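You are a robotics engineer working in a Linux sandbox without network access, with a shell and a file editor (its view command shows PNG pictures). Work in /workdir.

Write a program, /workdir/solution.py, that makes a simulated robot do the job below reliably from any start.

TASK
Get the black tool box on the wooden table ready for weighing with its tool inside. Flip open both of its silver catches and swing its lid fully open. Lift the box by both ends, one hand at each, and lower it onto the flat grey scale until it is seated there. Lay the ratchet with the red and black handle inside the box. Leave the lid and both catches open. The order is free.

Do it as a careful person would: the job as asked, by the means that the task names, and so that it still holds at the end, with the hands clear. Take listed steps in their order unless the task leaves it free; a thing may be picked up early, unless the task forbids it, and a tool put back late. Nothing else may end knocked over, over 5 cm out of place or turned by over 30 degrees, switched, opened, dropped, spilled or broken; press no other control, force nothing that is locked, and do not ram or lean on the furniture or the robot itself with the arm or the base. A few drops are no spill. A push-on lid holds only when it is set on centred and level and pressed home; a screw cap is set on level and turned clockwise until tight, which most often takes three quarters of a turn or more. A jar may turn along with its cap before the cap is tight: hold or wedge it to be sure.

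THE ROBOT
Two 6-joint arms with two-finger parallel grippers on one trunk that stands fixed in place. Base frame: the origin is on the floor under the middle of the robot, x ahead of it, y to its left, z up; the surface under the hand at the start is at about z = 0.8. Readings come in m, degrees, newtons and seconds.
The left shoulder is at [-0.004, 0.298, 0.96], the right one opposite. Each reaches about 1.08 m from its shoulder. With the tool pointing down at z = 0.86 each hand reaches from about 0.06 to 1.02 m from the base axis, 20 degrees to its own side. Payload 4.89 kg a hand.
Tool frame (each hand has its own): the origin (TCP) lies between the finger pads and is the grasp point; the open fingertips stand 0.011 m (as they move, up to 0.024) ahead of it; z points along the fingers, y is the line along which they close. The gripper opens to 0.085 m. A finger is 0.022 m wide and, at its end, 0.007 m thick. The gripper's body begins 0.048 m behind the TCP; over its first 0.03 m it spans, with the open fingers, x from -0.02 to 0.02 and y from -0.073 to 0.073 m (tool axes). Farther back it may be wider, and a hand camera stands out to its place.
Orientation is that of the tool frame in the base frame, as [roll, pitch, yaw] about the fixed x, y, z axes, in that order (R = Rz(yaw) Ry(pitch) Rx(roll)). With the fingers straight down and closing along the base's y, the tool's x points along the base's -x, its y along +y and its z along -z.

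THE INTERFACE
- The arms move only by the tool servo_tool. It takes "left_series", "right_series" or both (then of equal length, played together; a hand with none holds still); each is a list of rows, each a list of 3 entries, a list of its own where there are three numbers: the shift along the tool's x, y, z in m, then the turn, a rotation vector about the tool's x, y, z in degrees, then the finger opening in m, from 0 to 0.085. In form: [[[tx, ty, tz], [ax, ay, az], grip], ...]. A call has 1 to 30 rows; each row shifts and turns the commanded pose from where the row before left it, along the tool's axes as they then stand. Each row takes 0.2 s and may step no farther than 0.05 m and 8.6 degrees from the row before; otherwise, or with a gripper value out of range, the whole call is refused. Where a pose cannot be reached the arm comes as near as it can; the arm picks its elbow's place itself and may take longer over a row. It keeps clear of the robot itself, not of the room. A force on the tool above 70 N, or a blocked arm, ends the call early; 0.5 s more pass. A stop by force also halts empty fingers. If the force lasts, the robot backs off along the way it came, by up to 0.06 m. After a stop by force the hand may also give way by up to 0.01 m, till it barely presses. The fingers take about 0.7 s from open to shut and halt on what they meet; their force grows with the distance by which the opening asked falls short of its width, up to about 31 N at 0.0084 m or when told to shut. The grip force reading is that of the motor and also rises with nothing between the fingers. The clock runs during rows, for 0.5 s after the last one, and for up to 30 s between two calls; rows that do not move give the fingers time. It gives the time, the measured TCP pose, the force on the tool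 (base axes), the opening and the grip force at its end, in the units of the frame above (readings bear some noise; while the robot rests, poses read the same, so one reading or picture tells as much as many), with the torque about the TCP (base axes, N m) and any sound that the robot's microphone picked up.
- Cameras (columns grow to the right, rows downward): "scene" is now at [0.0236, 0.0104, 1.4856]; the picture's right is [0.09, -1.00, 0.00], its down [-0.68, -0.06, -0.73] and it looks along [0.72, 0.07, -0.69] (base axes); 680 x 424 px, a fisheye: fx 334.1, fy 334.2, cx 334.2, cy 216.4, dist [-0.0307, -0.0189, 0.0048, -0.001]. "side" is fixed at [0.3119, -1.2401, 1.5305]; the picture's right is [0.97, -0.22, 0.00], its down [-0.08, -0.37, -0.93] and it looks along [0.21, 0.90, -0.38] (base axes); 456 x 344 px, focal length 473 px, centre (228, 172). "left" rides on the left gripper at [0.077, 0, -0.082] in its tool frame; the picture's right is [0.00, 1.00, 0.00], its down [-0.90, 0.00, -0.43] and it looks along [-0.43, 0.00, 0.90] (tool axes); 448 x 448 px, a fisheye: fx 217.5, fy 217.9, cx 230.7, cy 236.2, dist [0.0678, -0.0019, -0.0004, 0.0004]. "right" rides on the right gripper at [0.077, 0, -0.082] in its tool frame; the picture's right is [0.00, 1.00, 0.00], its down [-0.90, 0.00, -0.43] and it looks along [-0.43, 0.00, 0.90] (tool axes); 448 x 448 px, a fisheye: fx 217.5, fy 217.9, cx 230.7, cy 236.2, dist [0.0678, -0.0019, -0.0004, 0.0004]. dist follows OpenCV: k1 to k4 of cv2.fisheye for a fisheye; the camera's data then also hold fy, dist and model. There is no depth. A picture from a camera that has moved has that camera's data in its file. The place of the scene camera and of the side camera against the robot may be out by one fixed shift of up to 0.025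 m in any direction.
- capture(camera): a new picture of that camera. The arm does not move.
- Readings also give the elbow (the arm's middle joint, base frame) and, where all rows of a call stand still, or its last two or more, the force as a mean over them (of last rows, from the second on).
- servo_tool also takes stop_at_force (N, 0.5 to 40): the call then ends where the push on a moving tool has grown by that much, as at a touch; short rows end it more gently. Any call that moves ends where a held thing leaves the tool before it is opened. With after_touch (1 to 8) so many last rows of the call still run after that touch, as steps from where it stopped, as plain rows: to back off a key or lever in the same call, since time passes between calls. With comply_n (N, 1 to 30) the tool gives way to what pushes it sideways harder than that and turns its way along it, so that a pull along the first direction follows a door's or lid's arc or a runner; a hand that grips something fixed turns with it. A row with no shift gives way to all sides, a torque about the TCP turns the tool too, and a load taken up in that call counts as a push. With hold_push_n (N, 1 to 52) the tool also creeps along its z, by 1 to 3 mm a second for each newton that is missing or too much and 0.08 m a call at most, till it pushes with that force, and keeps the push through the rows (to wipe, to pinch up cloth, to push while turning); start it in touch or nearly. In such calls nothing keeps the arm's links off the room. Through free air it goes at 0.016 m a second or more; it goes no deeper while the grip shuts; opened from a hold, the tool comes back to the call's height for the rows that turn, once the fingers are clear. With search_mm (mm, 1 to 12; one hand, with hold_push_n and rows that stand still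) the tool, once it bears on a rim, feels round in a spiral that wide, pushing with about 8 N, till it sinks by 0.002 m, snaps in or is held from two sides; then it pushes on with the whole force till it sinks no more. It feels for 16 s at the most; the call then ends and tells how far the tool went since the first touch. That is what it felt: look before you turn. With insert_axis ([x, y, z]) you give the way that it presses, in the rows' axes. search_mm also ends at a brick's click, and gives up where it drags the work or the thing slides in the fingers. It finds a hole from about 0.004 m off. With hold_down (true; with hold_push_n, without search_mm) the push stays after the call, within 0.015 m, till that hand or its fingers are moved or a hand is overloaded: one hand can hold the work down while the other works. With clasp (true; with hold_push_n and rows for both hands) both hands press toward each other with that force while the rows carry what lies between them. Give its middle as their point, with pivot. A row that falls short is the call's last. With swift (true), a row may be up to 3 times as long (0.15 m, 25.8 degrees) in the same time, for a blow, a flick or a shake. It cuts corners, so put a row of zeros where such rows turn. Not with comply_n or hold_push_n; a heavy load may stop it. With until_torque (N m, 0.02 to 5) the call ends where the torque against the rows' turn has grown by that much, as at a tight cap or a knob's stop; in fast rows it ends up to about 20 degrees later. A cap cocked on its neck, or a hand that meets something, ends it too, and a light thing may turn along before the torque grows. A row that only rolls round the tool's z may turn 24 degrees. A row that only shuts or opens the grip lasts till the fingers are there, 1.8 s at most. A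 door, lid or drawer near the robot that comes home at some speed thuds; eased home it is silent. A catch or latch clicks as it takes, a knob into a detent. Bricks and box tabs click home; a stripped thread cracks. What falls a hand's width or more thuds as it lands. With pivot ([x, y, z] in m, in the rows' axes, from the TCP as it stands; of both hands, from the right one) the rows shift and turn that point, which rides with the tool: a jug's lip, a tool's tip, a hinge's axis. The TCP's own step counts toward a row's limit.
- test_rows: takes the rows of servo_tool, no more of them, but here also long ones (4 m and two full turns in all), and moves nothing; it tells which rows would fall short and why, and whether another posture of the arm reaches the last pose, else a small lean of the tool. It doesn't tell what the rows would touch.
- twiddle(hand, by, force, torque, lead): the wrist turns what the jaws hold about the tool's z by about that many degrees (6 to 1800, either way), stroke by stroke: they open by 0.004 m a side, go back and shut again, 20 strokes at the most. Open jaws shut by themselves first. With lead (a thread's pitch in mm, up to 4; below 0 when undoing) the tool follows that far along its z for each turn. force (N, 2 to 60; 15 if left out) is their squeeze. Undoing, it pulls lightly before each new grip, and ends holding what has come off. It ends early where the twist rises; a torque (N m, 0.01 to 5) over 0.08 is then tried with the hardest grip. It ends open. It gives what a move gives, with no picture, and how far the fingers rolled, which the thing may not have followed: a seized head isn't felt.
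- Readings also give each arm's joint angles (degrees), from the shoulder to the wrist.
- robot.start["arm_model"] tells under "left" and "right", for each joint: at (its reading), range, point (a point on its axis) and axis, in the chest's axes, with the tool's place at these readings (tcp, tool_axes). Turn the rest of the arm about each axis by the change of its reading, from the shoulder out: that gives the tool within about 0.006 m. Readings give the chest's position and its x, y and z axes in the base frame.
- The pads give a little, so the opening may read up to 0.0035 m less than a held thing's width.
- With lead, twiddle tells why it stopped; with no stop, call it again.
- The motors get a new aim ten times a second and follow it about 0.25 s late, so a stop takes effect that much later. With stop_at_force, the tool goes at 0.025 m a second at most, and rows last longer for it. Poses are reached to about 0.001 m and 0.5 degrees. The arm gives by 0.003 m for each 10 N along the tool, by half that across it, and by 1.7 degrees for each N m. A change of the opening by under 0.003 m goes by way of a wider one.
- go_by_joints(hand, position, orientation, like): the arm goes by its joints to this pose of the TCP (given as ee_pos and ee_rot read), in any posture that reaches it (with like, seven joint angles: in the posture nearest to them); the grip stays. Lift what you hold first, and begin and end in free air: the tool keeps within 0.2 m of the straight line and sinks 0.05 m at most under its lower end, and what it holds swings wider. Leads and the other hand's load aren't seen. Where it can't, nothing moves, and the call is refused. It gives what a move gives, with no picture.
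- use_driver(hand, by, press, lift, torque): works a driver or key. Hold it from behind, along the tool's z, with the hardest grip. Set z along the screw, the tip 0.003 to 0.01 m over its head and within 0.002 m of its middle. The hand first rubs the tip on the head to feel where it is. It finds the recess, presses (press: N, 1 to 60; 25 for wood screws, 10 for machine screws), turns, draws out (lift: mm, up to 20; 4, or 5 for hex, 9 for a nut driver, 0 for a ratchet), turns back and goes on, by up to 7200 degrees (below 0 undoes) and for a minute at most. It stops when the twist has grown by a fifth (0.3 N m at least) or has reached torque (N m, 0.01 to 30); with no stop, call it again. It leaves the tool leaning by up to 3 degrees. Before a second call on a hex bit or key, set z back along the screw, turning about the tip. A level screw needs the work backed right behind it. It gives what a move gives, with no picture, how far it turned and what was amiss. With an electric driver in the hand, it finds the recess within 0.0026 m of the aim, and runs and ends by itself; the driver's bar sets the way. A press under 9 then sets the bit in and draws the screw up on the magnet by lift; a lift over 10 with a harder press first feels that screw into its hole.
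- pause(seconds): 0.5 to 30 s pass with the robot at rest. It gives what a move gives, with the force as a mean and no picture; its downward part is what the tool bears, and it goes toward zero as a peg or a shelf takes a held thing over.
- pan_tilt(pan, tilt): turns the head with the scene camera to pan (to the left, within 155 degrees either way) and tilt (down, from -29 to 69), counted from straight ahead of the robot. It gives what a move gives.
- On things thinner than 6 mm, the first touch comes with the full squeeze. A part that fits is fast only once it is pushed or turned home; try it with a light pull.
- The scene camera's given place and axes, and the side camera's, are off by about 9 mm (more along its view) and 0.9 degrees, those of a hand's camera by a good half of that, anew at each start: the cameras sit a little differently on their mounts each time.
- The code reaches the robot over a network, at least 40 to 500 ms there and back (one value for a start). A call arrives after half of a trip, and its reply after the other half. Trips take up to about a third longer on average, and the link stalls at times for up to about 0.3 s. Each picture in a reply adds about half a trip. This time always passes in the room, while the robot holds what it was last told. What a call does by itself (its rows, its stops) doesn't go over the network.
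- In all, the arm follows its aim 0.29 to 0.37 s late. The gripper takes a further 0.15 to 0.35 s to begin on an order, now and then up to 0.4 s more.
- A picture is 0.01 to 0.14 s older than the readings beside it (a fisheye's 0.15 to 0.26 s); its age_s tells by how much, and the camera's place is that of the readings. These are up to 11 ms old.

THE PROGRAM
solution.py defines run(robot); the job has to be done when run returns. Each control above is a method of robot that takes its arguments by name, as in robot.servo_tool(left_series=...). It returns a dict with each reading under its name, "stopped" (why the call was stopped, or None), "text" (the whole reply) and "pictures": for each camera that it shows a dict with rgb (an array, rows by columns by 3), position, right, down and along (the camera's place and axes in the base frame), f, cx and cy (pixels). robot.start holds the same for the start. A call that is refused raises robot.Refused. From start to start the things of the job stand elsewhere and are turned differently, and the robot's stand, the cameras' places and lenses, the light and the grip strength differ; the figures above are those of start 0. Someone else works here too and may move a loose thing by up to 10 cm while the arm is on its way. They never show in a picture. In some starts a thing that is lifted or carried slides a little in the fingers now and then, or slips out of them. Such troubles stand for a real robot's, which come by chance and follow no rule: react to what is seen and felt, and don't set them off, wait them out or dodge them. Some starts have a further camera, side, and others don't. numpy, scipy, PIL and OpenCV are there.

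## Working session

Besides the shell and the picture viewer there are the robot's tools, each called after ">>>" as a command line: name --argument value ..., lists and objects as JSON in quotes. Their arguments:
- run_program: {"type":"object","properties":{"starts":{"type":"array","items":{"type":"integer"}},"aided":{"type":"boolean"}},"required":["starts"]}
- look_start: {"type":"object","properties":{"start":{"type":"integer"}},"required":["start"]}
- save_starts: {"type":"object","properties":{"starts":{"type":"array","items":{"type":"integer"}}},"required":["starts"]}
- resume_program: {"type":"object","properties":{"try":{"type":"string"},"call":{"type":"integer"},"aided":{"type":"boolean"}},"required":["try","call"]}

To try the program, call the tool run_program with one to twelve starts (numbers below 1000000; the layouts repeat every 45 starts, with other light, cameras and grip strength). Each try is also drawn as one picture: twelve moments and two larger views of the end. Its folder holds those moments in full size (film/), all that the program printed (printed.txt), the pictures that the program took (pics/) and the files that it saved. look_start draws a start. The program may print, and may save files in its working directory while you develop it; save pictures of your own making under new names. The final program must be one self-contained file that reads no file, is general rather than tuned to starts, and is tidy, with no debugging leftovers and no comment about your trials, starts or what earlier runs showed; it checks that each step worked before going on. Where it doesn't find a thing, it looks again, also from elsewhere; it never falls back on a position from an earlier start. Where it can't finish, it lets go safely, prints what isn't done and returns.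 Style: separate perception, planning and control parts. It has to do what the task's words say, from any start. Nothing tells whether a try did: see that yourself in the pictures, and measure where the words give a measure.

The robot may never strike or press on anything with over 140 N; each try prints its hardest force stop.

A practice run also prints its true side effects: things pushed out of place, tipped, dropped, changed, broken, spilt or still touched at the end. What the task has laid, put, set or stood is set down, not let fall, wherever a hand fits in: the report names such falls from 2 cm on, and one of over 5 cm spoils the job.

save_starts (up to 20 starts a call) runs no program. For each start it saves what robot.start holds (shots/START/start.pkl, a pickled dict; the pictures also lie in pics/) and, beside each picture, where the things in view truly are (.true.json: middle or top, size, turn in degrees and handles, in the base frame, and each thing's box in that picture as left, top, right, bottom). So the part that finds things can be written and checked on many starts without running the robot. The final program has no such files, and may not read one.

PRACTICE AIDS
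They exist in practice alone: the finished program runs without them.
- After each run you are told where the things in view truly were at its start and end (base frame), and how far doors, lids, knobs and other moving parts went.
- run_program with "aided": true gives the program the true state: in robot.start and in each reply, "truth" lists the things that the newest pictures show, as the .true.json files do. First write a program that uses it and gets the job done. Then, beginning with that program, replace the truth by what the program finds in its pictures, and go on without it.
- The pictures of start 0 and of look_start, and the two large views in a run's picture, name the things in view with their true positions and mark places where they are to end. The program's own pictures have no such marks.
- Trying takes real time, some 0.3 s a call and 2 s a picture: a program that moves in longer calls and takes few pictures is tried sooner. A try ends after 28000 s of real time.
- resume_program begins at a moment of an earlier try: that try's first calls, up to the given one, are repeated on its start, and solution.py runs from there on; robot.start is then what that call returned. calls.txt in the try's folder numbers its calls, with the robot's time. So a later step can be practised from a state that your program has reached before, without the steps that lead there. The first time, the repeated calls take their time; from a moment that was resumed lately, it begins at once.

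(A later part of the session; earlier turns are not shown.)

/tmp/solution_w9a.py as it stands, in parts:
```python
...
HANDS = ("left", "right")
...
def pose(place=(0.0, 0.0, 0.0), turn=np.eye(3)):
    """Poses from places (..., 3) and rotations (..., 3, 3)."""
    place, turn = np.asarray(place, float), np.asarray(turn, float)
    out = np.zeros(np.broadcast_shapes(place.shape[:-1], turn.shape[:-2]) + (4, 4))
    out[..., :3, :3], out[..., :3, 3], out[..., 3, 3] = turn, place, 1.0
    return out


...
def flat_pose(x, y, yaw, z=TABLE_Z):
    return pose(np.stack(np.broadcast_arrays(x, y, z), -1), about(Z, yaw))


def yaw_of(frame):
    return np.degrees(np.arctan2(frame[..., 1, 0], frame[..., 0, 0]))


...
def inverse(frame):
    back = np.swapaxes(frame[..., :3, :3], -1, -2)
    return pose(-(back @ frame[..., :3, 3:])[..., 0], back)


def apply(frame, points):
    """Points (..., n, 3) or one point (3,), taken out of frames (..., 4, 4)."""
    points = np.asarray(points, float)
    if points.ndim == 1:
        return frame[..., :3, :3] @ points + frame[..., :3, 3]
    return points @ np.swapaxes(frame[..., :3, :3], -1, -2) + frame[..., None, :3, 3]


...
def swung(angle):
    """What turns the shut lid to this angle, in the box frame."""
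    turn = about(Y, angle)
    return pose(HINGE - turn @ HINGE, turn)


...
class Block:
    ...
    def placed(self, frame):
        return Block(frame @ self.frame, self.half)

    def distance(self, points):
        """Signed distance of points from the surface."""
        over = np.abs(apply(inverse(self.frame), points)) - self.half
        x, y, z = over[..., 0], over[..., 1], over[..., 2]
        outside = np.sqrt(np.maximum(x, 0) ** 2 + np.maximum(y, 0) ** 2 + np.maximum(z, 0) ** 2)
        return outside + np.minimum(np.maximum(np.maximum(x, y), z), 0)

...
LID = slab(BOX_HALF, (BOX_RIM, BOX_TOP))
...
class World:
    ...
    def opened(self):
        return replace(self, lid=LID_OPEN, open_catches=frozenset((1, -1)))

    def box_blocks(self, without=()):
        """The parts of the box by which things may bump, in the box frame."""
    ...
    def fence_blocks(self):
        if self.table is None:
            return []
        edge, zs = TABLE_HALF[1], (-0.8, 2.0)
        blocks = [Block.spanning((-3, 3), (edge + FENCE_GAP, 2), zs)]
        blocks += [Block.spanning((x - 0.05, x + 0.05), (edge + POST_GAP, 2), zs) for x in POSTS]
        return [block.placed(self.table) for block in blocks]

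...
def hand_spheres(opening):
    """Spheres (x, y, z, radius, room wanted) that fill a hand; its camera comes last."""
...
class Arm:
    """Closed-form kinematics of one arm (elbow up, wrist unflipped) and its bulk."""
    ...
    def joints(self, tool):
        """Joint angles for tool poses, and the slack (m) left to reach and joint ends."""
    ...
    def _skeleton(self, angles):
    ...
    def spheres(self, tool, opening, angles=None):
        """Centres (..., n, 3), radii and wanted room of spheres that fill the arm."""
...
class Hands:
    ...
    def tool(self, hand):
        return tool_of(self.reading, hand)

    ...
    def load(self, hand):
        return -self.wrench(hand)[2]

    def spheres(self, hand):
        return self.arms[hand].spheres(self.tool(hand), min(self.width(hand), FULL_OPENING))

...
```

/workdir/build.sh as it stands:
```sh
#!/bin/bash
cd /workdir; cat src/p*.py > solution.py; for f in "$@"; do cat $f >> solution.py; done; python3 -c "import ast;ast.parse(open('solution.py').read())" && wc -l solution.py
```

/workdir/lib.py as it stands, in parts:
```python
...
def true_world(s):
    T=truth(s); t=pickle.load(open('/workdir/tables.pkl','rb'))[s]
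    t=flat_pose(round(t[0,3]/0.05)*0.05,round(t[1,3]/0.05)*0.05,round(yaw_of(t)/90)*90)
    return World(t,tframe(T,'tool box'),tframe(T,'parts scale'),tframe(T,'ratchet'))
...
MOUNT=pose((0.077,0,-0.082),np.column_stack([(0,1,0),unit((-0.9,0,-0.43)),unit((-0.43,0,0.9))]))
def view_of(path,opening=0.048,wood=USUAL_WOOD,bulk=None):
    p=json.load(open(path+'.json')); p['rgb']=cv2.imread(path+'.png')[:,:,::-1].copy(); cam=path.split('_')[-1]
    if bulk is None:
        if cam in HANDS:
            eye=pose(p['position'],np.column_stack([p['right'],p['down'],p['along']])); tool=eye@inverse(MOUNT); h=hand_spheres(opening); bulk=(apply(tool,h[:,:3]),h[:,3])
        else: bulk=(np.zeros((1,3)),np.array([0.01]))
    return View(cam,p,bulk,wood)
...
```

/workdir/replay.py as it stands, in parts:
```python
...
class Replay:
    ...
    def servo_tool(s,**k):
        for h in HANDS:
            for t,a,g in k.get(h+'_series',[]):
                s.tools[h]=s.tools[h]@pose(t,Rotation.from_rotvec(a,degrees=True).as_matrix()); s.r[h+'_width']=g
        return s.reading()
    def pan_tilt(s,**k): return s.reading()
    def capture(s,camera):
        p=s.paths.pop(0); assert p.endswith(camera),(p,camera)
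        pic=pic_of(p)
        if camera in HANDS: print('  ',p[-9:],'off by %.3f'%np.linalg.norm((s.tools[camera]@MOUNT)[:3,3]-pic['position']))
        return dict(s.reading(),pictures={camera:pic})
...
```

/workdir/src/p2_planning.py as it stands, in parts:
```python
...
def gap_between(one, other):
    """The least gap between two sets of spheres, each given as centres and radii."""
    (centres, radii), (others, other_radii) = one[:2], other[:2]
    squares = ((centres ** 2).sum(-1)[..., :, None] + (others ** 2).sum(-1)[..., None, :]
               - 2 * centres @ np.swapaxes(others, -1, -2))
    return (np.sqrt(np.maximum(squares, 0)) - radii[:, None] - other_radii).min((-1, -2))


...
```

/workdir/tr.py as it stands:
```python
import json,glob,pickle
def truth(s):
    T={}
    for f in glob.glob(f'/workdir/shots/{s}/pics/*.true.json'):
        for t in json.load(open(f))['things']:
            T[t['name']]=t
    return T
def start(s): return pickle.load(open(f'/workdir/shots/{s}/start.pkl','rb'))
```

```bash
cd /workdir; cat > t41.py <<'E'
exec(open('lib.py').read())
r=start(1125); arms={h:Arm(h,r) for h in HANDS}
t=pickle.load(open('tables.pkl','rb')); print([k for k in t if k%45==1125%45])
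w=true_world(0)
print(w.table[:2,3],yaw_of(w.table))
p=json.load(open('runs/044_start1125/pics/150_left.json'))
eye=pose(p['position'],np.column_stack([p['right'],p['down'],p['along']])); tool=eye@inverse(MOUNT)
print(tool[:3,3]); tool[:3,3]=(0.715,0.316,0.929)
w=replace(w.opened(),box=flat_pose(0.575,0.169,126.0,0.818))
c,ra,_=arms['left'].spheres(tool,0.045)
print(arms['left'].joints(tool))
for name,bl in [('fence',w.fence_blocks()),('box',[b.placed(w.box) for b in w.box_blocks()])]:
    for i,b in enumerate(bl):
        g=b.distance(c)-ra; g[:3]=9; print(name,i,'links %.3f@%d'%(g[:22].min(),g[:22].argmin()),'hand %.3f@%d'%(g[22:].min(),g[22:].argmin()), len(g)-22)
p=json.load(open('runs/044_start1125/pics/151_right.json'))
eye=pose(p['position'],np.column_stack([p['right'],p['down'],p['along']])); t2=eye@inverse(MOUNT); t2[:3,3]=(0.391,0.085,0.923)
c2,r2,_=arms['right'].spheres(t2,0.045); print('arms',gap_between((c,ra),(c2,r2)))
print(hand_spheres(0.045)[-3:], apply(inverse(w.box),tool[:3,3]), (inverse(w.box)@tool)[:3,:3])
E
python3 t41.py; sed -n 1,273p src/p2_planning.py
```

```text
[0, 45]
[0.85 0.  ] 0.0
[0.7125 0.3163 1.0396]
(array([ -1.7145,  34.3924,  73.9056,  94.4666,  92.5114, 125.4709]), np.float64(0.13358744181097568))
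fence 0 links 0.082@16 hand 0.221@24 32
fence 1 links 0.089@9 hand 0.327@29 32
fence 2 links 0.430@20 hand 0.440@24 32
box 0 links 0.280@21 hand 0.083@16 32
box 1 links 0.185@21 hand 0.050@31 32
box 2 links 0.186@21 hand 0.046@0 32
box 3 links 0.244@4 hand 0.346@11 32
box 4 links 0.165@21 hand 0.017@5 32
box 5 links 0.043@14 hand 0.145@27 32
box 6 links 0.021@17 hand 0.050@29 32
box 7 links 0.068@12 hand 0.201@27 32
box 8 links 0.355@18 hand 0.287@10 32
box 9 links 0.196@21 hand 0.062@31 32
arms 0.13774871338922795
[[-0.038  0.    -0.093  0.016  0.002]
 [ 0.05   0.    -0.11   0.02   0.006]
 [ 0.082  0.    -0.093  0.028  0.006]] [ 0.0366 -0.1997  0.111 ] [[-0.9848 -0.0301  0.1707]
 [-0.0002  0.985   0.1726]
 [-0.1734  0.17   -0.97  ]]


# =============================================================================
# Planning
# =============================================================================

HEAD = [Block.spanning((-0.14, 0.0), (-0.04, 0.04), (0.8, 1.5)),
        Block.spanning((-0.12, 0.09), (-0.11, 0.11), (1.41, 1.6))]
DOWN = aimed(-Z, -X)
HOVER = 0.205                   # height of the fingertips over the table between steps
CARRY_HEIGHT = 0.047            # of the box's floor over the table
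CATCH_PIVOT = np.array([0.0, 0.12, 0.091])
CATCH_STOP = 0.088              # height of the open catch's thumb tab
BAR_OPENING = 0.03
WALL_OPENING = 0.045
RATCHET_OPENING = 0.032
LOOKING_OPENING = 0.048         # lets the hand's camera see the ratchet between the fingers
CLASP_GAP = 0.003               # between fingertips and box where a clasp begins
COVERING_COST = 12.0            # of a seat on which the box lies over the scale's button
CAMERA_PLACE = np.array([0.077, 0.0, -0.082])
CAMERA_AIM = unit([-0.22, 0.0, 0.97])  # toward the part of the picture that the fingers leave free
JOINT_WEIGHTS = np.array([2.0, 2.0, 1.5, 1.0, 1.0, 0.7])


@dataclass
class Ways:
    """Many ways to do one thing: tool poses (way, step, 4, 4), and what speaks against each."""
    tools: np.ndarray
    costs: np.ndarray
    opening: float


@dataclass
class Choice:
    """One hand's way, in the frame of the thing that it works on."""
    cost: float = np.inf
    hand: str = None
    tools: np.ndarray = None
    goal: np.ndarray = None


@dataclass
class Carry:
    """Each hand's hovering, ready and holding pose on the box."""
    cost: float = np.inf
    holds: dict = None
    slides: bool = False


def cheapest(options, default):
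    return min(options, key=lambda option: option.cost, default=default)


def combinations(*values):
    return np.array(list(itertools.product(*values)), float).T


def leaning(lean, sway, roll):
    """Fingers down, rolled, swayed toward +y and then leant toward +x."""
    return about(Y, -lean) @ about(X, sway) @ about(Z, roll) @ DOWN


def held_at(point, turn, on_tool):
    """Tool poses that bring a point of the tool to the given points."""
    return pose(point - turn @ np.asarray(on_tool, float), turn)


def catch_ways(side):
    """Shut fingers push the thumb tab outward round its pivot, then down onto its stop."""
    lean, sway, roll = combinations((-10, 0, 12, 25, 40), np.arange(-45, 46, 15), (0, 180))
    turn, tip = leaning(lean, sway, roll), (0.0, 0.0, fingertip(0.0))

    def extent(way):
        return np.abs(way @ turn[:, :, :2].transpose(1, 0, 2).reshape(3, -1)).reshape(-1, 2) @ (0.011, 0.007)

    depth = -0.1205 - extent(X) + 0.035 * np.tan(np.radians(np.minimum(lean, 0)))
    steps = []
    for angle in (0, 20, 40, 60):
        swing = about(X, -side * angle)
        touch = CATCH_PIVOT * (1, side, 1) + swing @ (0.0, side * 0.011, 0.046)
        inner = -side * swing[:, 1]
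        steps.append(held_at(touch + extent(inner)[:, None] * inner + depth[:, None] * X, turn, tip))
    start = shifted(steps[0], -side * (0.016 + 0.015 * np.sin(np.radians(np.maximum(-side * sway, 0))))[:, None] * Y)
    pressed = shifted(steps[-1], (0.0, side * 0.002, -0.017))
    hover = shifted(start, (HOVER - 0.137) * Z)
    tools = np.stack([hover, start, *steps, pressed, shifted(pressed, (-0.005, 0.0, HOVER - CATCH_STOP))], 1)
    return Ways(tools, (np.where(lean < 0, 4, 1) * lean / 45) ** 2 + (sway / 50) ** 2, 0.0)


def lid_ways(release):
    """The fingers pinch the lid's bar, which rolls between them up to the angle of release.

    Gives the ways and the lid's angle at each of their steps.
    """
    first, last, sway, roll = combinations((5, 20, 35, 50, 65), np.arange(-45, 76, 15),
                                           np.arange(-45, 46, 15), (90, 270))
    angles = np.linspace(0, release, 15)
    lean = first[:, None] + (last - first)[:, None] * angles / release
    arc = held_at(apply(swung(angles), LID_BAR), leaning(lean, sway[:, None], roll[:, None]), (0.0, 0.0, 0.007))
    before, after = backed(arc[:, :1], 0.04), backed(arc[:, -1:], 0.04)
    tools = np.concatenate([raised(before, HOVER + 0.022), before, arc, after, shifted(after, 0.04 * Z)], 1)
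    costs = ((first - 35) / 60) ** 2 + ((first - last - 30) / 120) ** 2 + (sway / 50) ** 2
    return Ways(tools, costs + (LID_OPEN - release) / 12, BAR_OPENING), np.r_[0, 0, angles, LID_OPEN, LID_OPEN]


def pinch_ways(end, balance):
    """One finger inside an end wall and one outside, at the box's point of balance."""
    lean, sway, roll = combinations(np.arange(-20, 51, 10), (0, 10, -10, 20, -20), (0, 180))
    hold = held_at((balance, end * (BOX_HALF[1] - BOX_WALL / 2), 0.099), leaning(lean, sway, roll), (0.0, 0.0, 0.005))
    hold = shifted(hold, np.maximum(0.0003 * np.abs(sway), 0.0007 * (lean - 35))[:, None] * Z)
    tools = np.stack([raised(hold, HOVER + 0.022), hold, hold], 1)
    return Ways(tools, (lean / 55) ** 2 + (sway / 16) ** 2, WALL_OPENING)


def clasp_ways(heading, y=0.0):
    """Both open fingertips lean against the face that looks toward this heading.

    On a long face, y tells where along it; there the hand stays higher, over the catch.
    """
    into, along = combinations((0, 10, 18, 28, 45), np.arange(-60, 61, 15))
    facing = about(Z, heading)
    turn, outward = facing @ about(X, along) @ about(Y, into) @ aimed(-Z, X), facing[:, 0]
    height = np.interp(into, (0, 10, 28), (0.135, 0.128, 0.115) if y else (0.135, 0.11, 0.095))
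    touch = outward * (np.abs(outward[:2]) @ BOX_HALF) + y * Y + height[:, None] * Z
    hold = held_at(touch + CLASP_GAP * outward, turn, (-0.011, 0.0, fingertip(FULL_OPENING)))
    ready = shifted(hold, 0.009 * outward)
    tools = np.stack([raised(shifted(ready, 0.012 * outward), HOVER + 0.05), ready, hold], 1)
    return Ways(tools, ((into - 24) / (40 if y else 28)) ** 2 + (along / 60) ** 2, FULL_OPENING)


def fitting(ways, parts):
    """Those of the ways to hold the box that meet no part of it on the way down."""
    hover, ready, hold = ways.tools.swapaxes(0, 1)
    path = [shifted(ready, share * (hover - ready)[:, :3, 3]) for share in np.linspace(0, 1, 15)]
    spheres = hand_spheres(ways.opening)
    centres = apply(np.array([*path, hold]), spheres[:, :3])
    clear = np.all([part.distance(centres) > spheres[:, 3] + spheres[:, 4] for part in parts], (0, 1, 3))
    return Ways(ways.tools[clear], ways.costs[clear], ways.opening)


def ratchet_ways():
    """The fingers close on the shaft, their tips just clear of what it lies on."""
    lean, roll = combinations((0, 15, -15, 30, -30), (0, 180))
    height = 0.004 + 0.008 * np.abs(np.sin(np.radians(lean)))
    hold = held_at(RATCHET_GRIP * X + height[:, None] * Z, leaning(lean, 0 * lean, roll), (0.0, 0.0, fingertip(0.012)))
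    hold = shifted(hold, 0.008 * np.tan(np.radians(lean))[:, None] * X)
    return Ways(np.stack([raised(hold, HOVER + 0.022), hold], 1), (lean / 25) ** 2, RATCHET_OPENING)


def drag_ways(shift):
    """The fingers close on the ratchet's handle or head, or higher than the scale on its stud, and slide it."""
    grips = np.array([(-0.025, 0.005), (-0.055, 0.005), (-0.083, 0.005), (0.083, 0.005), (0.083, SCALE_TOP + 0.003)])
    index, lean, sway, roll = combinations(range(len(grips)), (0, 20, -20, 40, -40), (0, 20, -20), (0, 180))
    x, height = grips[index.astype(int)].T
    tips = height + 0.009 * np.abs(np.sin(np.radians(lean))) + 0.016 * np.abs(np.sin(np.radians(sway)))
    hold = held_at(x[:, None] * X + tips[:, None] * Z, leaning(lean, sway, roll), (0.0, 0.0, fingertip(0.025)))
    goal = shifted(hold, shift)
    tools = np.stack([raised(hold, HOVER + 0.022), hold, goal, raised(goal, HOVER + 0.022)], 1)
    return Ways(tools, (lean / 25) ** 2 + 100 * (tips - 0.005), LOOKING_OPENING)


def drag_goals(world):
    """Poses on bare wood that the ratchet can slide to without meeting the scale or the box, nearest first."""
    distance, heading = combinations((0.04, 0.07, 0.1), np.arange(0, 360, 30))
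    shifts = distance[:, None] * about(Z, heading)[:, :, 0]
    outline = apply(world.ratchet, patch((RATCHET_HALF[0], 0.008), (11, 2)) + 0.009 * Z)
    passed = outline + np.linspace(0, 1, 6)[:, None, None, None] * shifts[:, None]
    free = on_table(world.table, passed[-1], 0.02).all(-1)
    free &= (world.bare(passed[-1]) | (RATCHET.placed(world.ratchet).distance(passed[-1]) < 0.02)).mean(-1) > 0.8
    for block in (SCALE.placed(world.scale), FOOTPRINT.placed(world.box)):
        gaps = block.distance(passed).min(-1)
        free &= gaps[1:].min(0) > np.minimum(gaps[0], 0.015) - 0.001
    return shifted(world.ratchet, shifts[free])


def ratchet_beds():
    """Places for the ratchet on the box's floor, and what speaks against each."""
    x, y, yaw = combinations((0.0, 0.015), (-0.06, -0.03, 0.0, 0.03, 0.06), np.arange(0, 360, 15))
    beds = flat_pose(x, y, yaw, BOX_WALL) @ pose(-RATCHET_GRIP * X)
    corners = apply(beds, patch(RATCHET_HALF, (2, 2)))
    fits = (np.abs(corners[..., :2]) < np.subtract(BOX_HALF, 0.02)).all((1, 2))
    return beds[fits], (0.3 * np.cos(np.radians(yaw)) ** 2 + (y / 0.15) ** 2)[fits]


def ratchet_spheres(hold):
    """Spheres round the ratchet, in the frame of the tool that holds it."""
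    centres = apply(inverse(hold), np.linspace(-0.086, 0.086, 7)[:, None] * X + 0.016 * Z)
    return np.column_stack([centres, np.full(7, 0.016), np.full(7, 0.004)])


def seats(world, offsets):
    """Poses of the box on the scale, and what speaks against each; it is to spare the tare button.

    Each is also given shifted along the box's length by the offsets.
    """
    yaws = np.arange(0, 360, 7.5)
    centred = world.scale @ flat_pose(0.0, 0.0, yaws, SCALE_TOP)
    button = apply(inverse(centred), apply(world.scale, TARE))[:, 0]
    aside = -np.sign(button) * (BOX_HALF[0] + TARE_RADIUS + 0.003 - np.abs(button))
    spared = (aside > -0.026) & (aside < 0.018)
    off_centre = centred @ pose(aside[:, None] * X)
    frames = np.concatenate([off_centre[spared], centred @ pose(-0.006 * X)])
    extra = np.abs(aside[spared]) - np.abs(aside).min()
    costs = np.concatenate([(extra / 0.012) ** 2, np.full(len(yaws), COVERING_COST)])
    return (np.concatenate([frames @ pose(offset * Y) for offset in offsets]),
            np.concatenate([costs + (offset / 0.012) ** 2 for offset in offsets]))


def route(start, goal, slides):
    """The box's way: straight over the table, or up, across while it turns, and down."""
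    if slides:
        return filled([start, goal], 0.04, 10.0)
    ends = [raised(frame, TABLE_Z + CARRY_HEIGHT) for frame in (start, goal)]
    return np.concatenate([start[None], filled(ends, 0.08, 15.0), goal[None]])


@functools.cache
def hold_kinds(lid, open_catches, balance):
    if lid:
        kinds = [([pinch_ways(end, balance) for end in (1, -1)], 1.0, False)]
    else:
        kinds = [([clasp_ways(90), clasp_ways(270)], 1.6, False)]
        kinds += [([clasp_ways(0, y), clasp_ways(180, y)], 6.0, True) for y in (0.124, -0.124)]
    parts = World(lid=lid, open_catches=open_catches).box_blocks()
    return [([fitting(ways, parts) for ways in pair][::order], cost, slides)
            for pair, cost, slides in kinds for order in (1, -1)]


def holds_for(world, may_slide):
    """Ways to hold the box as (ways of the left and the right hand, cost, whether it only slides).

    It is lifted by its two ends alone. Clasped across one end, it is just slid on the table.
    """
    kinds = hold_kinds(world.lid, world.open_catches, round(balance_of(world), 3))
    return [kind for kind in kinds if not kind[2] or may_slide and is_on_table(world.box)]


def is_on_table(box):
    return box[2, 3] < TABLE_Z + SCALE_TOP / 2


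def has_room(world, frames):
    """For poses of the box on the table, whether only bare wood lies under it."""
    room = world.bare(apply(frames, patch(np.add(BOX_HALF, 0.012), (7, 13)))).all(-1)
    room[room] = stays_off(frames[room], SCALE, world.scale, 0.02)
    if not world.ratchet_inside:
        room[room] = stays_off(frames[room], RATCHET, world.ratchet, 0.02)
    return room


def thinned(tools):
    """Just so many of a dense run of poses that each step fits one row."""
    kept = [tools[0]]
    for previous, tool in itertools.pairwise(tools):
        if steps_between(kept[-1], tool, ROW_LENGTH, ROW_TURN) > 1:
            kept.append(previous)
    return np.array(kept + [tools[-1]])


def gap_between(one, other):
    """The least gap between two sets of spheres, each given as centres and radii."""
    (centres, radii), (others, other_radii) = one[:2], other[:2]
    squares = ((centres ** 2).sum(-1)[..., :, None] + (others ** 2).sum(-1)[..., None, :]
               - 2 * centres @ np.swapaxes(others, -1, -2))
    return (np.sqrt(np.maximum(squares, 0)) - radii[:, None] - other_radii).min((-1, -2))


def strain(ease):
    """What speaks against a pose: nothing at an ease of 1, and everything below 0."""
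    return np.where(ease < 0, np.inf, 1.5 * (1 - np.clip(ease, 0, 1)) ** 2)


@dataclass
```

```bash
cd /workdir; cat > solution.py <<'E'
def run(robot):
    r=robot.start
    print({k:v for k,v in r.items() if k not in('pictures','arm_model','text','truth')})
    print(r.get('truth'))
    r=robot.servo_tool(left_series=[[[0,0,0],[0,0,0],0.045]],right_series=[[[0,0,0],[0,0,0],0.045]])
    print(r['text'])
    robot.pan_tilt(pan=30.0,tilt=35.0)
    for c in ('scene','side','left','right'):
        try: r=robot.capture(camera=c); print(r.get('truth'))
        except Exception as e: print(e)
    r=robot.servo_tool(right_series=[[[0,0,-0.03],[0,0,0],0.045]]*5)
    print(r['text'])
    robot.capture(camera='right'); robot.capture(camera='scene')
E
```

```text
(no output)
```

>>> resume_program --try "044_start1125" --call 117 --aided true

```text
start 1125: the program ran to its end; ended at 325 s after 9 calls; force stops 0; side effects: none; picture: runs/045_start1125/film.png
truly, at the start (base frame, m): left tool box catch middle [0.912, -0.152, 0.918], turned to 0.0 degrees (shut 0.0, open 80.0); right tool box catch middle [1.035, 0.074, 0.918], turned to 0.0 degrees (shut 0.0, open 80.0); tool box lid middle [0.879, 0.012, 0.952], turned to -0.0 degrees (shut 0.0, open 105.0); tool box middle [0.876, 0.014, 0.86], turned 151.0 degrees; parts scale middle [0.567, 0.179, 0.809], turned -166.0 degrees; ratchet middle [0.428, -0.334, 0.816], turned -172.0 degrees
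truly, at the end (base frame, m): left tool box catch middle [0.519, -0.007, 0.905], turned to 80.0 degrees (shut 0.0, open 80.0); right tool box catch middle [0.76, 0.166, 0.905], turned to 80.0 degrees (shut 0.0, open 80.0); tool box lid middle [0.481, 0.298, 1.033], turned to 105.0 degrees (shut 0.0, open 105.0); tool box middle [0.575, 0.169, 0.878], turned 126.0 degrees; parts scale middle [0.567, 0.179, 0.809], turned -166.0 degrees; ratchet middle [0.602, 0.189, 0.838], turned -145.0 degrees; inside of the tool box top [0.575, 0.169, 0.821], turned 126.0 degrees
truly, parts that move: left tool box catch turns from 0 (shut) to 80 (open) degrees: 0 at the start, 0 to 80 on the way, 80 at the end; right tool box catch turns from 0 (shut) to 80 (open) degrees: 0 at the start, 0 to 80 on the way, 80 at the end; tool box lid turns from 0 (shut) to 105 (open) degrees: -0 at the start, -0 to 105 on the way, 105 at the end
.12], 'yaw': 126.0, 'tilt': 0, 'foot_top_z': [0.818, 0.938]}, {'name': 'parts scale', 'centre': [0.567, 0.179, 0.809], 'size': [0.17, 0.22, 0.018], 'yaw': -166.0, 'tilt': 0, 'foot_top_z': [0.8, 0.818]}, {'name': 'ratchet', 'centre': [0.602, 0.189, 0.838], 'size': [0.199, 0.034, 0.032], 'yaw': -145.0, 'tilt': 0, 'foot_top_z': [0.822, 0.854], 'handles': [[0.645, 0.219, 0.834]]}, {'name': 'inside of the tool box', 'top': [0.575, 0.169, 0.821], 'size': [0.176, 0.376], 'yaw': 126.0}]
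[{'name': 'left tool box catch', 'centre': [0.519, -0.007, 0.905], 'handles': [[0.514, -0.028, 0.903]], 'moves': 'turns', 'axis': [0.59, -0.81, 0.0], 'pivot': [0.537, 0.016, 0.909], 'now': 80.0, 'shut_open': [0.0, 80.0]}, {'name': 'right tool box catch', 'centre': [0.76, 0.166, 0.905], 'handles': [[0.781, 0.165, 0.903]], 'moves': 'turns', 'axis': [-0.59, 0.81, 0.0], 'pivot': [0.732, 0.157, 0.909], 'now': 80.0, 'shut_open': [0.0, 80.0]}, {'name': 'tool box lid', 'centre': [0.481, 0.298, 1.033], 'handles': [[0.469, 0.316, 1.156]], 'moves': 'turns', 'axis': [-0.81, -0.59, 0.0], 'pivot': [0.515, 0.252, 0.939], 'now': 105.0, 'shut_open': [0.0, 105.0]}, {'name': 'tool box', 'centre': [0.575, 0.169, 0.878], 'size': [0.2, 0.4, 0.12], 'yaw': 126.0, 'tilt': 0, 'foot_top_z': [0.818, 0.938]}, {'name': 'parts scale', 'centre': [0.567, 0.179, 0.809], 'size': [0.17, 0.22, 0.018], 'yaw': -166.0, 'tilt': 0, 'foot_top_z': [0.8, 0.818]}, {'name': 'ratchet', 'centre': [0.602, 0.189, 0.838], 'size': [0.199, 0.034, 0.032], 'yaw': -145.0, 'tilt': 0, 'foot_top_z': [0.822, 0.854], 'handles': [[0.645, 0.219, 0.834]]}, {'name': 'inside of the tool box', 'top': [0.575, 0.169, 0.821], 'size': [0.176, 0.376], 'yaw': 126.0}]
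clock: 324.2
left_ee_pos: [0.7148, 0.3162, 0.9289]
left_ee_rot: [170.0, 10.1, -54.1]
left_contact_force: [-0.2, -0.4, -0.2]
left_wrist_torque: [-0.04, -0.01, 0.03]
left_width: 0.0453
left_gripper_force: 0.0
left_joint angles: [-1.7, 34.4, 0.0, 73.8, 94.3, 92.5, 125.4]
left_elbow: [0.3, 0.4178, 1.3102]
right_ee_pos: [0.3905, 0.0853, 1.0712]
right_ee_rot: [-180.0, -0.1, -54.4]
right_contact_force: [0.2, 0.0, 0.3]
right_wrist_torque: [-0.01, 0.01, -0.01]
right_width: 0.0445
right_gripper_force: 0.1
right_joint angles: [44.0, 13.8, 0.0, 84.9, 98.7, 90.1, -81.6]
right_elbow: [0.1295, -0.3458, 1.3712]
right joints allow a turn about the tool's z of: [250.0, -90.0]
chest position: [0.0001, -0.0001, 0.9601]
chest axes: [[1.0, 0.0, 0.0], [0.0, 1.0, 0.0], [0.0, 0.0, 1.0]]
head pan, tilt: [29.9, 35.0]
```

```bash
cd /workdir; ./build.sh; ls runs/045_start1125/pics; grep -n -i "lean\|stopped" runs/045_start1125/printed.txt | cut -c1-200; sed -n 1p runs/045_start1125/printed.txt | cut -c1-1500
```

```text
2290 solution.py
150_scene.json
150_scene.png
151_side.json
151_side.png
152_left.json
152_left.png
153_right.json
153_right.png
155_right.json
155_right.png
156_scene.json
156_scene.png
1:{'stopped': None, 'clock': 316.2, 'left_ee_pos': [0.7131, 0.3166, 0.9283], 'left_ee_rot': [170.3, 10.5, -54.3], 'left_contact_force': [0.0, 3.3, 1.0], 'left_mean force': [-1.17, 3.3, 1.84], 'left_wr
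24:the left forearm leant on something, up to 9 N
{'stopped': None, 'clock': 316.2, 'left_ee_pos': [0.7131, 0.3166, 0.9283], 'left_ee_rot': [170.3, 10.5, -54.3], 'left_contact_force': [0.0, 3.3, 1.0], 'left_mean force': [-1.17, 3.3, 1.84], 'left_wrist_torque': [0.79, -1.04, -0.62], 'left_width': 0.0102, 'left_gripper_force': 40.4, 'left_joint angles': [-1.5, 34.3, 0.0, 74.2, 94.6, 93.1, 125.5], 'left_elbow': [0.299, 0.4198, 1.3091], 'right_ee_pos': [0.3903, 0.0851, 0.9234], 'right_ee_rot': [179.7, -0.2, -54.3], 'right_contact_force': [-1.3, -2.1, -1.6], 'right_mean force': [-2.9, -1.38, -1.24], 'right_wrist_torque': [-0.09, -0.04, -0.05], 'right_width': 0.004, 'right_gripper_force': 39.0, 'right_joint angles': [44.1, 20.4, 0.0, 98.9, 119.0, 90.2, -81.6], 'right_elbow': [0.1626, -0.3122, 1.3569], "left joints allow a turn about the tool's z of": [300.0, -50.0], "right joints allow a turn about the tool's z of": [250.0, -90.0], 'chest position': [-0.0001, -0.0001, 0.9601], 'chest axes': [[1.0, 0.0, 0.0002], [0.0, 1.0, 0.0], [-0.0002, 0.0, 1.0]], 'head pan, tilt': [0.9, 44.5]}
```

```bash
cd /workdir; python3 - <<'E'
import cv2,numpy as np
d='runs/045_start1125/pics/'
ims=[cv2.imread(d+f) for f in ('150_scene.png','151_side.png','155_right.png')]
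a=cv2.resize(ims[0],None,fx=1.5,fy=1.5,interpolation=cv2.INTER_CUBIC)
b=cv2.resize(ims[1],None,fx=636/344,fy=636/344,interpolation=cv2.INTER_CUBIC)
cv2.imwrite('/tmp/a.png',np.hstack([a,b[:636]]))
E
sed -n 1,30p runs/045_start1125/printed.txt | cut -c1-160 | tail -28
```

```text
clock: 320.1
left_ee_pos: [0.7147, 0.3163, 0.9289]
left_ee_rot: [170.0, 10.1, -54.1]
left_contact_force: [0.2, 0.1, -0.6]
left_mean force: [-0.68, -0.18, -2.01]
left_wrist_torque: [0.01, 0.0, 0.02]
left_width: 0.0453
left_gripper_force: 0.0
left_joint angles: [-1.7, 34.4, 0.0, 73.8, 94.3, 92.6, 125.4]
left_elbow: [0.3018, 0.4232, 1.3104]
right_ee_pos: [0.3908, 0.0856, 0.9229]
right_ee_rot: [179.9, -0.1, -54.4]
right_contact_force: [-0.2, 0.3, 0.1]
right_mean force: [0.14, -0.15, -1.06]
right_wrist_torque: [-0.02, 0.03, 0.01]
right_width: 0.0445
right_gripper_force: 0.0
right_joint angles: [44.0, 20.4, 0.0, 99.1, 119.4, 90.1, -81.6]
right_elbow: [0.1626, -0.3122, 1.3569]
left joints allow a turn about the tool's z of: [300.0, -50.0]
right joints allow a turn about the tool's z of: [250.0, -90.0]
the left forearm leant on something, up to 9 N
chest position: [0.0001, -0.0001, 0.9601]
chest axes: [[1.0, 0.0, 0.0], [0.0, 1.0, 0.0], [0.0, 0.0, 1.0]]
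head pan, tilt: [0.9, 44.5]
[{'name': 'left tool box catch', 'centre': [0.519, -0.007, 0.905], 'handles': [[0.514, -0.028, 0.903]], 'moves': 'turns', 'axis': [0.59, -0.81, 0.0], 'pivot': [
[{'name': 'left tool box catch', 'centre': [0.519, -0.007, 0.905], 'handles': [[0.514, -0.028, 0.903]], 'moves': 'turns', 'axis': [0.59, -0.81, 0.0], 'pivot': [
[{'name': 'left tool box catch', 'centre': [0.519, -0.007, 0.905], 'handles': [[0.514, -0.028, 0.903]], 'moves': 'turns', 'axis': [0.59, -0.81, 0.0], 'pivot': [
```

View /tmp/a.png

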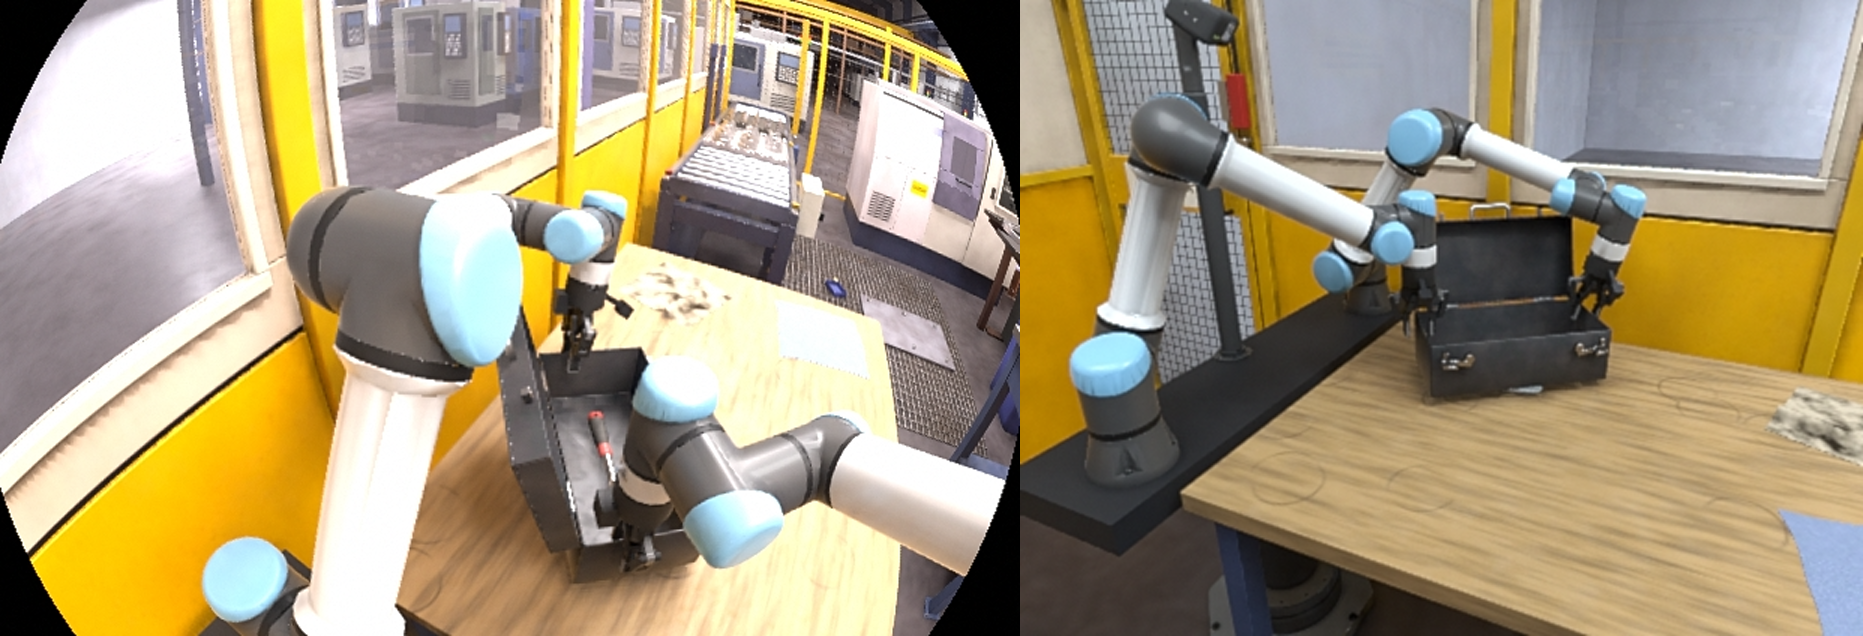

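```bash
cd /workdir; cat > t41.py <<'E'
exec(open('lib.py').read())
r=start(1125); arms={h:Arm(h,r) for h in HANDS}; arm=arms['left']
print(arm.offset,arm.wrist,arm.tool,arm.upper,arm.fore)
w=replace(true_world(0).opened(),box=flat_pose(0.575,0.169,126.0,0.818))
tool=pose((0.7131, 0.3166, 0.9283),Rotation.from_euler('xyz',[170.3,10.5,-54.3],degrees=True).as_matrix())
ang=arm.joints(tool)[0]; print(ang)
elbow,wrist,inward,axis,fingers=arm._skeleton(ang)
lid=LID.placed(swung(105)).placed(w.box)
for s in np.arange(-0.03,0.14,0.015): print('wrist %.3f'%s,'%.3f'%lid.distance(wrist+s*inward))
for s in np.arange(0.7,1.12,0.05): print('fore %.2f'%s,'%.3f'%lid.distance(elbow+0.007*inward+s*(wrist-elbow)))
corner=wrist+arm.offset*inward
for s in np.arange(-0.06,0.12,0.02): print('axis %.3f'%s,'%.3f'%lid.distance(corner+s*axis))
print(apply(swung(105),np.array([[-0.1,-0.2,0.163],[-0.1,-0.2,0.12]])),apply(inverse(w.box),np.array([wrist,corner,corner-0.06*axis])))
E
python3 t41.py; cat t3.py; nproc
```

```text
0.13405553204374265 0.09997637999999999 0.24210000015506844 0.4250041396167328 0.39199271676447034
[ -1.5532  34.2724  74.2168  94.5659  93.1004 125.4189]
wrist -0.030 0.078
wrist -0.015 0.071
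wrist 0.000 0.063
wrist 0.015 0.059
wrist 0.030 0.058
wrist 0.045 0.062
wrist 0.060 0.068
wrist 0.075 0.076
wrist 0.090 0.086
wrist 0.105 0.096
wrist 0.120 0.106
wrist 0.135 0.117
fore 0.70 0.103
fore 0.75 0.095
fore 0.80 0.086
fore 0.85 0.077
fore 0.90 0.069
fore 0.95 0.062
fore 1.00 0.061
fore 1.05 0.066
fore 1.10 0.076
axis -0.060 0.098
axis -0.040 0.103
axis -0.020 0.109
axis 0.000 0.116
axis 0.020 0.124
axis 0.040 0.133
axis 0.060 0.142
axis 0.080 0.153
axis 0.100 0.165
[[ 0.1949 -0.2     0.3052]
 [ 0.1533 -0.2     0.3164]] [[ 0.16   -0.2348  0.369 ]
 [ 0.0494 -0.159   0.369 ]
 [ 0.0824 -0.111   0.3834]]
from lib import *
r=start(0); P=Planner({h:Arm(h,r) for h in HANDS})
_s=Strategy.search; log=[]
def search(self):
    p=_s(self); log.append('%.1f(n%d c%d)'%(p.cost,len(self.frames),len(self.checked))); return p
Strategy.search=search
for s in (list(map(int,sys.argv[1:])) or range(45)):
    t0=time.time(); w=true_world(s); w.bare=fake_bare(w); log.clear()
    steps=plan_steps(P,w)
    print('%2d %.2f %5.2f %4.0f'%(s,*w.box[:2,3],yaw_of(w.box)),describe(P,w,steps),*log,'%.0fs'%(time.time()-t0),flush=True)
2
```

```bash
cd /workdir; grep -v Tracker.update runs/028_start117/trace.txt | grep -B12 -A14 leant | cut -c1-210; ls runs/028_start117/pics | tail -24
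```

```text
  #87 t258 n12 l [0.54  0.325 0.952] F[  1.    2.9 -11.4] M[ 0.1  -0.07  0.02] w0.0044 r [ 0.467 -0.064  0.952] F[ -1.   -2.5 -11.1] M[ 0.01 -0.02  0.09] w0.0042 
  #88 pic scene
Eyes.search_scale -> True (0.5122 0.3321 -87.5)
  #89 t262 n12 l [0.582 0.361 0.951] F[  1.7   3.1 -11.1] M[ 0.02 -0.03 -0.05] w0.0044 r [0.419 0.001 0.953] F[ -1.6  -2.7 -11.2] M[-0.02 -0.05  0.12] w0.0042 
  #90 pic scene
Eyes.search_scale -> True (0.5122 0.3321 -87.5)
  #91 t265 n12 l [0.622 0.386 0.95 ] F[  1.4   1.3 -11.3] M[ 0.07  0.02 -0.01] w0.0044 r [0.378 0.073 0.951] F[ -1.2  -1.1 -10.9] M[-0.05 -0.17  0.08] w0.0042 
  #92 pic scene
Eyes.search_scale -> True (0.5122 0.3321 -87.5)
  #93 t268 n12 l [0.656 0.398 0.951] F[  4.4   3.4 -11.3] M[ 0.1  -0.05 -0.15] w0.0044 r [0.344 0.155 0.952] F[ -4.2  -3.  -10.9] M[-0.16 -0.06  0.19] w0.0042 
  #94 pic scene
Eyes.search_scale -> True (0.5122 0.3321 -87.5)
  #95 t272 n12 l [0.683 0.403 0.951] F[  4.9   2.  -11.4] M[ 0.05 -0.03 -0.13] w0.0044 r [0.321 0.242 0.951] F[ -4.9  -1.5 -10.5] M[-0.12 -0.13  0.13] w0.0042 ['the left forearm leant on something, up to 6 N']
  #96 pic scene
Eyes.search_scale -> True (0.5122 0.3321 -87.5)
  #97 t275 n12 l [0.701 0.401 0.951] F[  6.3   1.4 -11.3] M[ 0.07 -0.03 -0.16] w0.0044 r [0.311 0.332 0.95 ] F[ -6.1  -1.2 -10.6] M[-0.17 -0.11  0.11] w0.0042 
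  #98 pic scene
Eyes.search_scale -> True (0.5122 0.3321 -87.5)
  #99 t278 n8 l [0.701 0.4   0.935] F[  5.4   0.9 -11.6] M[-0.02 -0.08 -0.15] w0.0044 r [0.311 0.331 0.934] F[ -5.3  -0.8 -10.8] M[-0.05 -0.15  0.11] w0.0042 
  #100 t280 n4 l [0.701 0.401 0.931] F[  3.9   0.8 -11.3] M[ 0.02 -0.06 -0.14] w0.0044 r [0.311 0.331 0.93 ] F[ -3.9  -0.6 -10.7] M[-0.04 -0.06  0.13] w0.0042 
  #101 t281 n4 l [0.701 0.401 0.927] F[  5.    1.6 -11.4] M[-0.01 -0.05 -0.23] w0.0044 r [0.311 0.332 0.927] F[ -4.7  -1.2 -11. ] M[-0.06 -0.05  0.06] w0.0042 
  #102 t283 n4 l [0.702 0.401 0.923] F[  5.    1.6 -10.6] M[-0.1  -0.03 -0.25] w0.0044 r [0.311 0.333 0.924] F[ -5.4  -1.3 -10. ] M[-0.17  0.08  0.01] w0.0042 ['heard: click']
  #103 t284 n4 l [0.701 0.401 0.922] F[ 3.2  1.5 -5.3] M[-0.16  0.05 -0.2 ] w0.0044 r [0.312 0.332 0.924] F[-4.   0.1 -6.3] M[-0.19  0.05  0.04] w0.0042 
  #104 t286 n4 l [0.702 0.401 0.922] F[ 2.4  3.3 -1.4] M[-0.13  0.09 -0.24] w0.0044 r [0.312 0.332 0.924] F[-4.1 -0.6 -2.7] M[-0.25  0.06  0.  ] w0.0042 
  #105 t287 n4 l [0.702 0.401 0.922] F[ 2.2  2.1 -0.6] M[-0.21  0.02 -0.21] w0.0044 r [0.312 0.332 0.924] F[-4.  -0.9 -1.4] M[-0.34  0.06  0.03] w0.0042 
Porter.lower -> [0.019 0.017]
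Porter.leave
120_scene.json
120_scene.png
132_scene.json
132_scene.png
133_left.json
133_left.png
134_right.json
134_right.png
137_right.json
137_right.png
140_right.json
140_right.png
149_right.json
149_right.png
150_scene.json
150_scene.png
156_right.json
156_right.png
161_scene.json
161_scene.png
162_left.json
162_left.png
163_right.json
163_right.png
```

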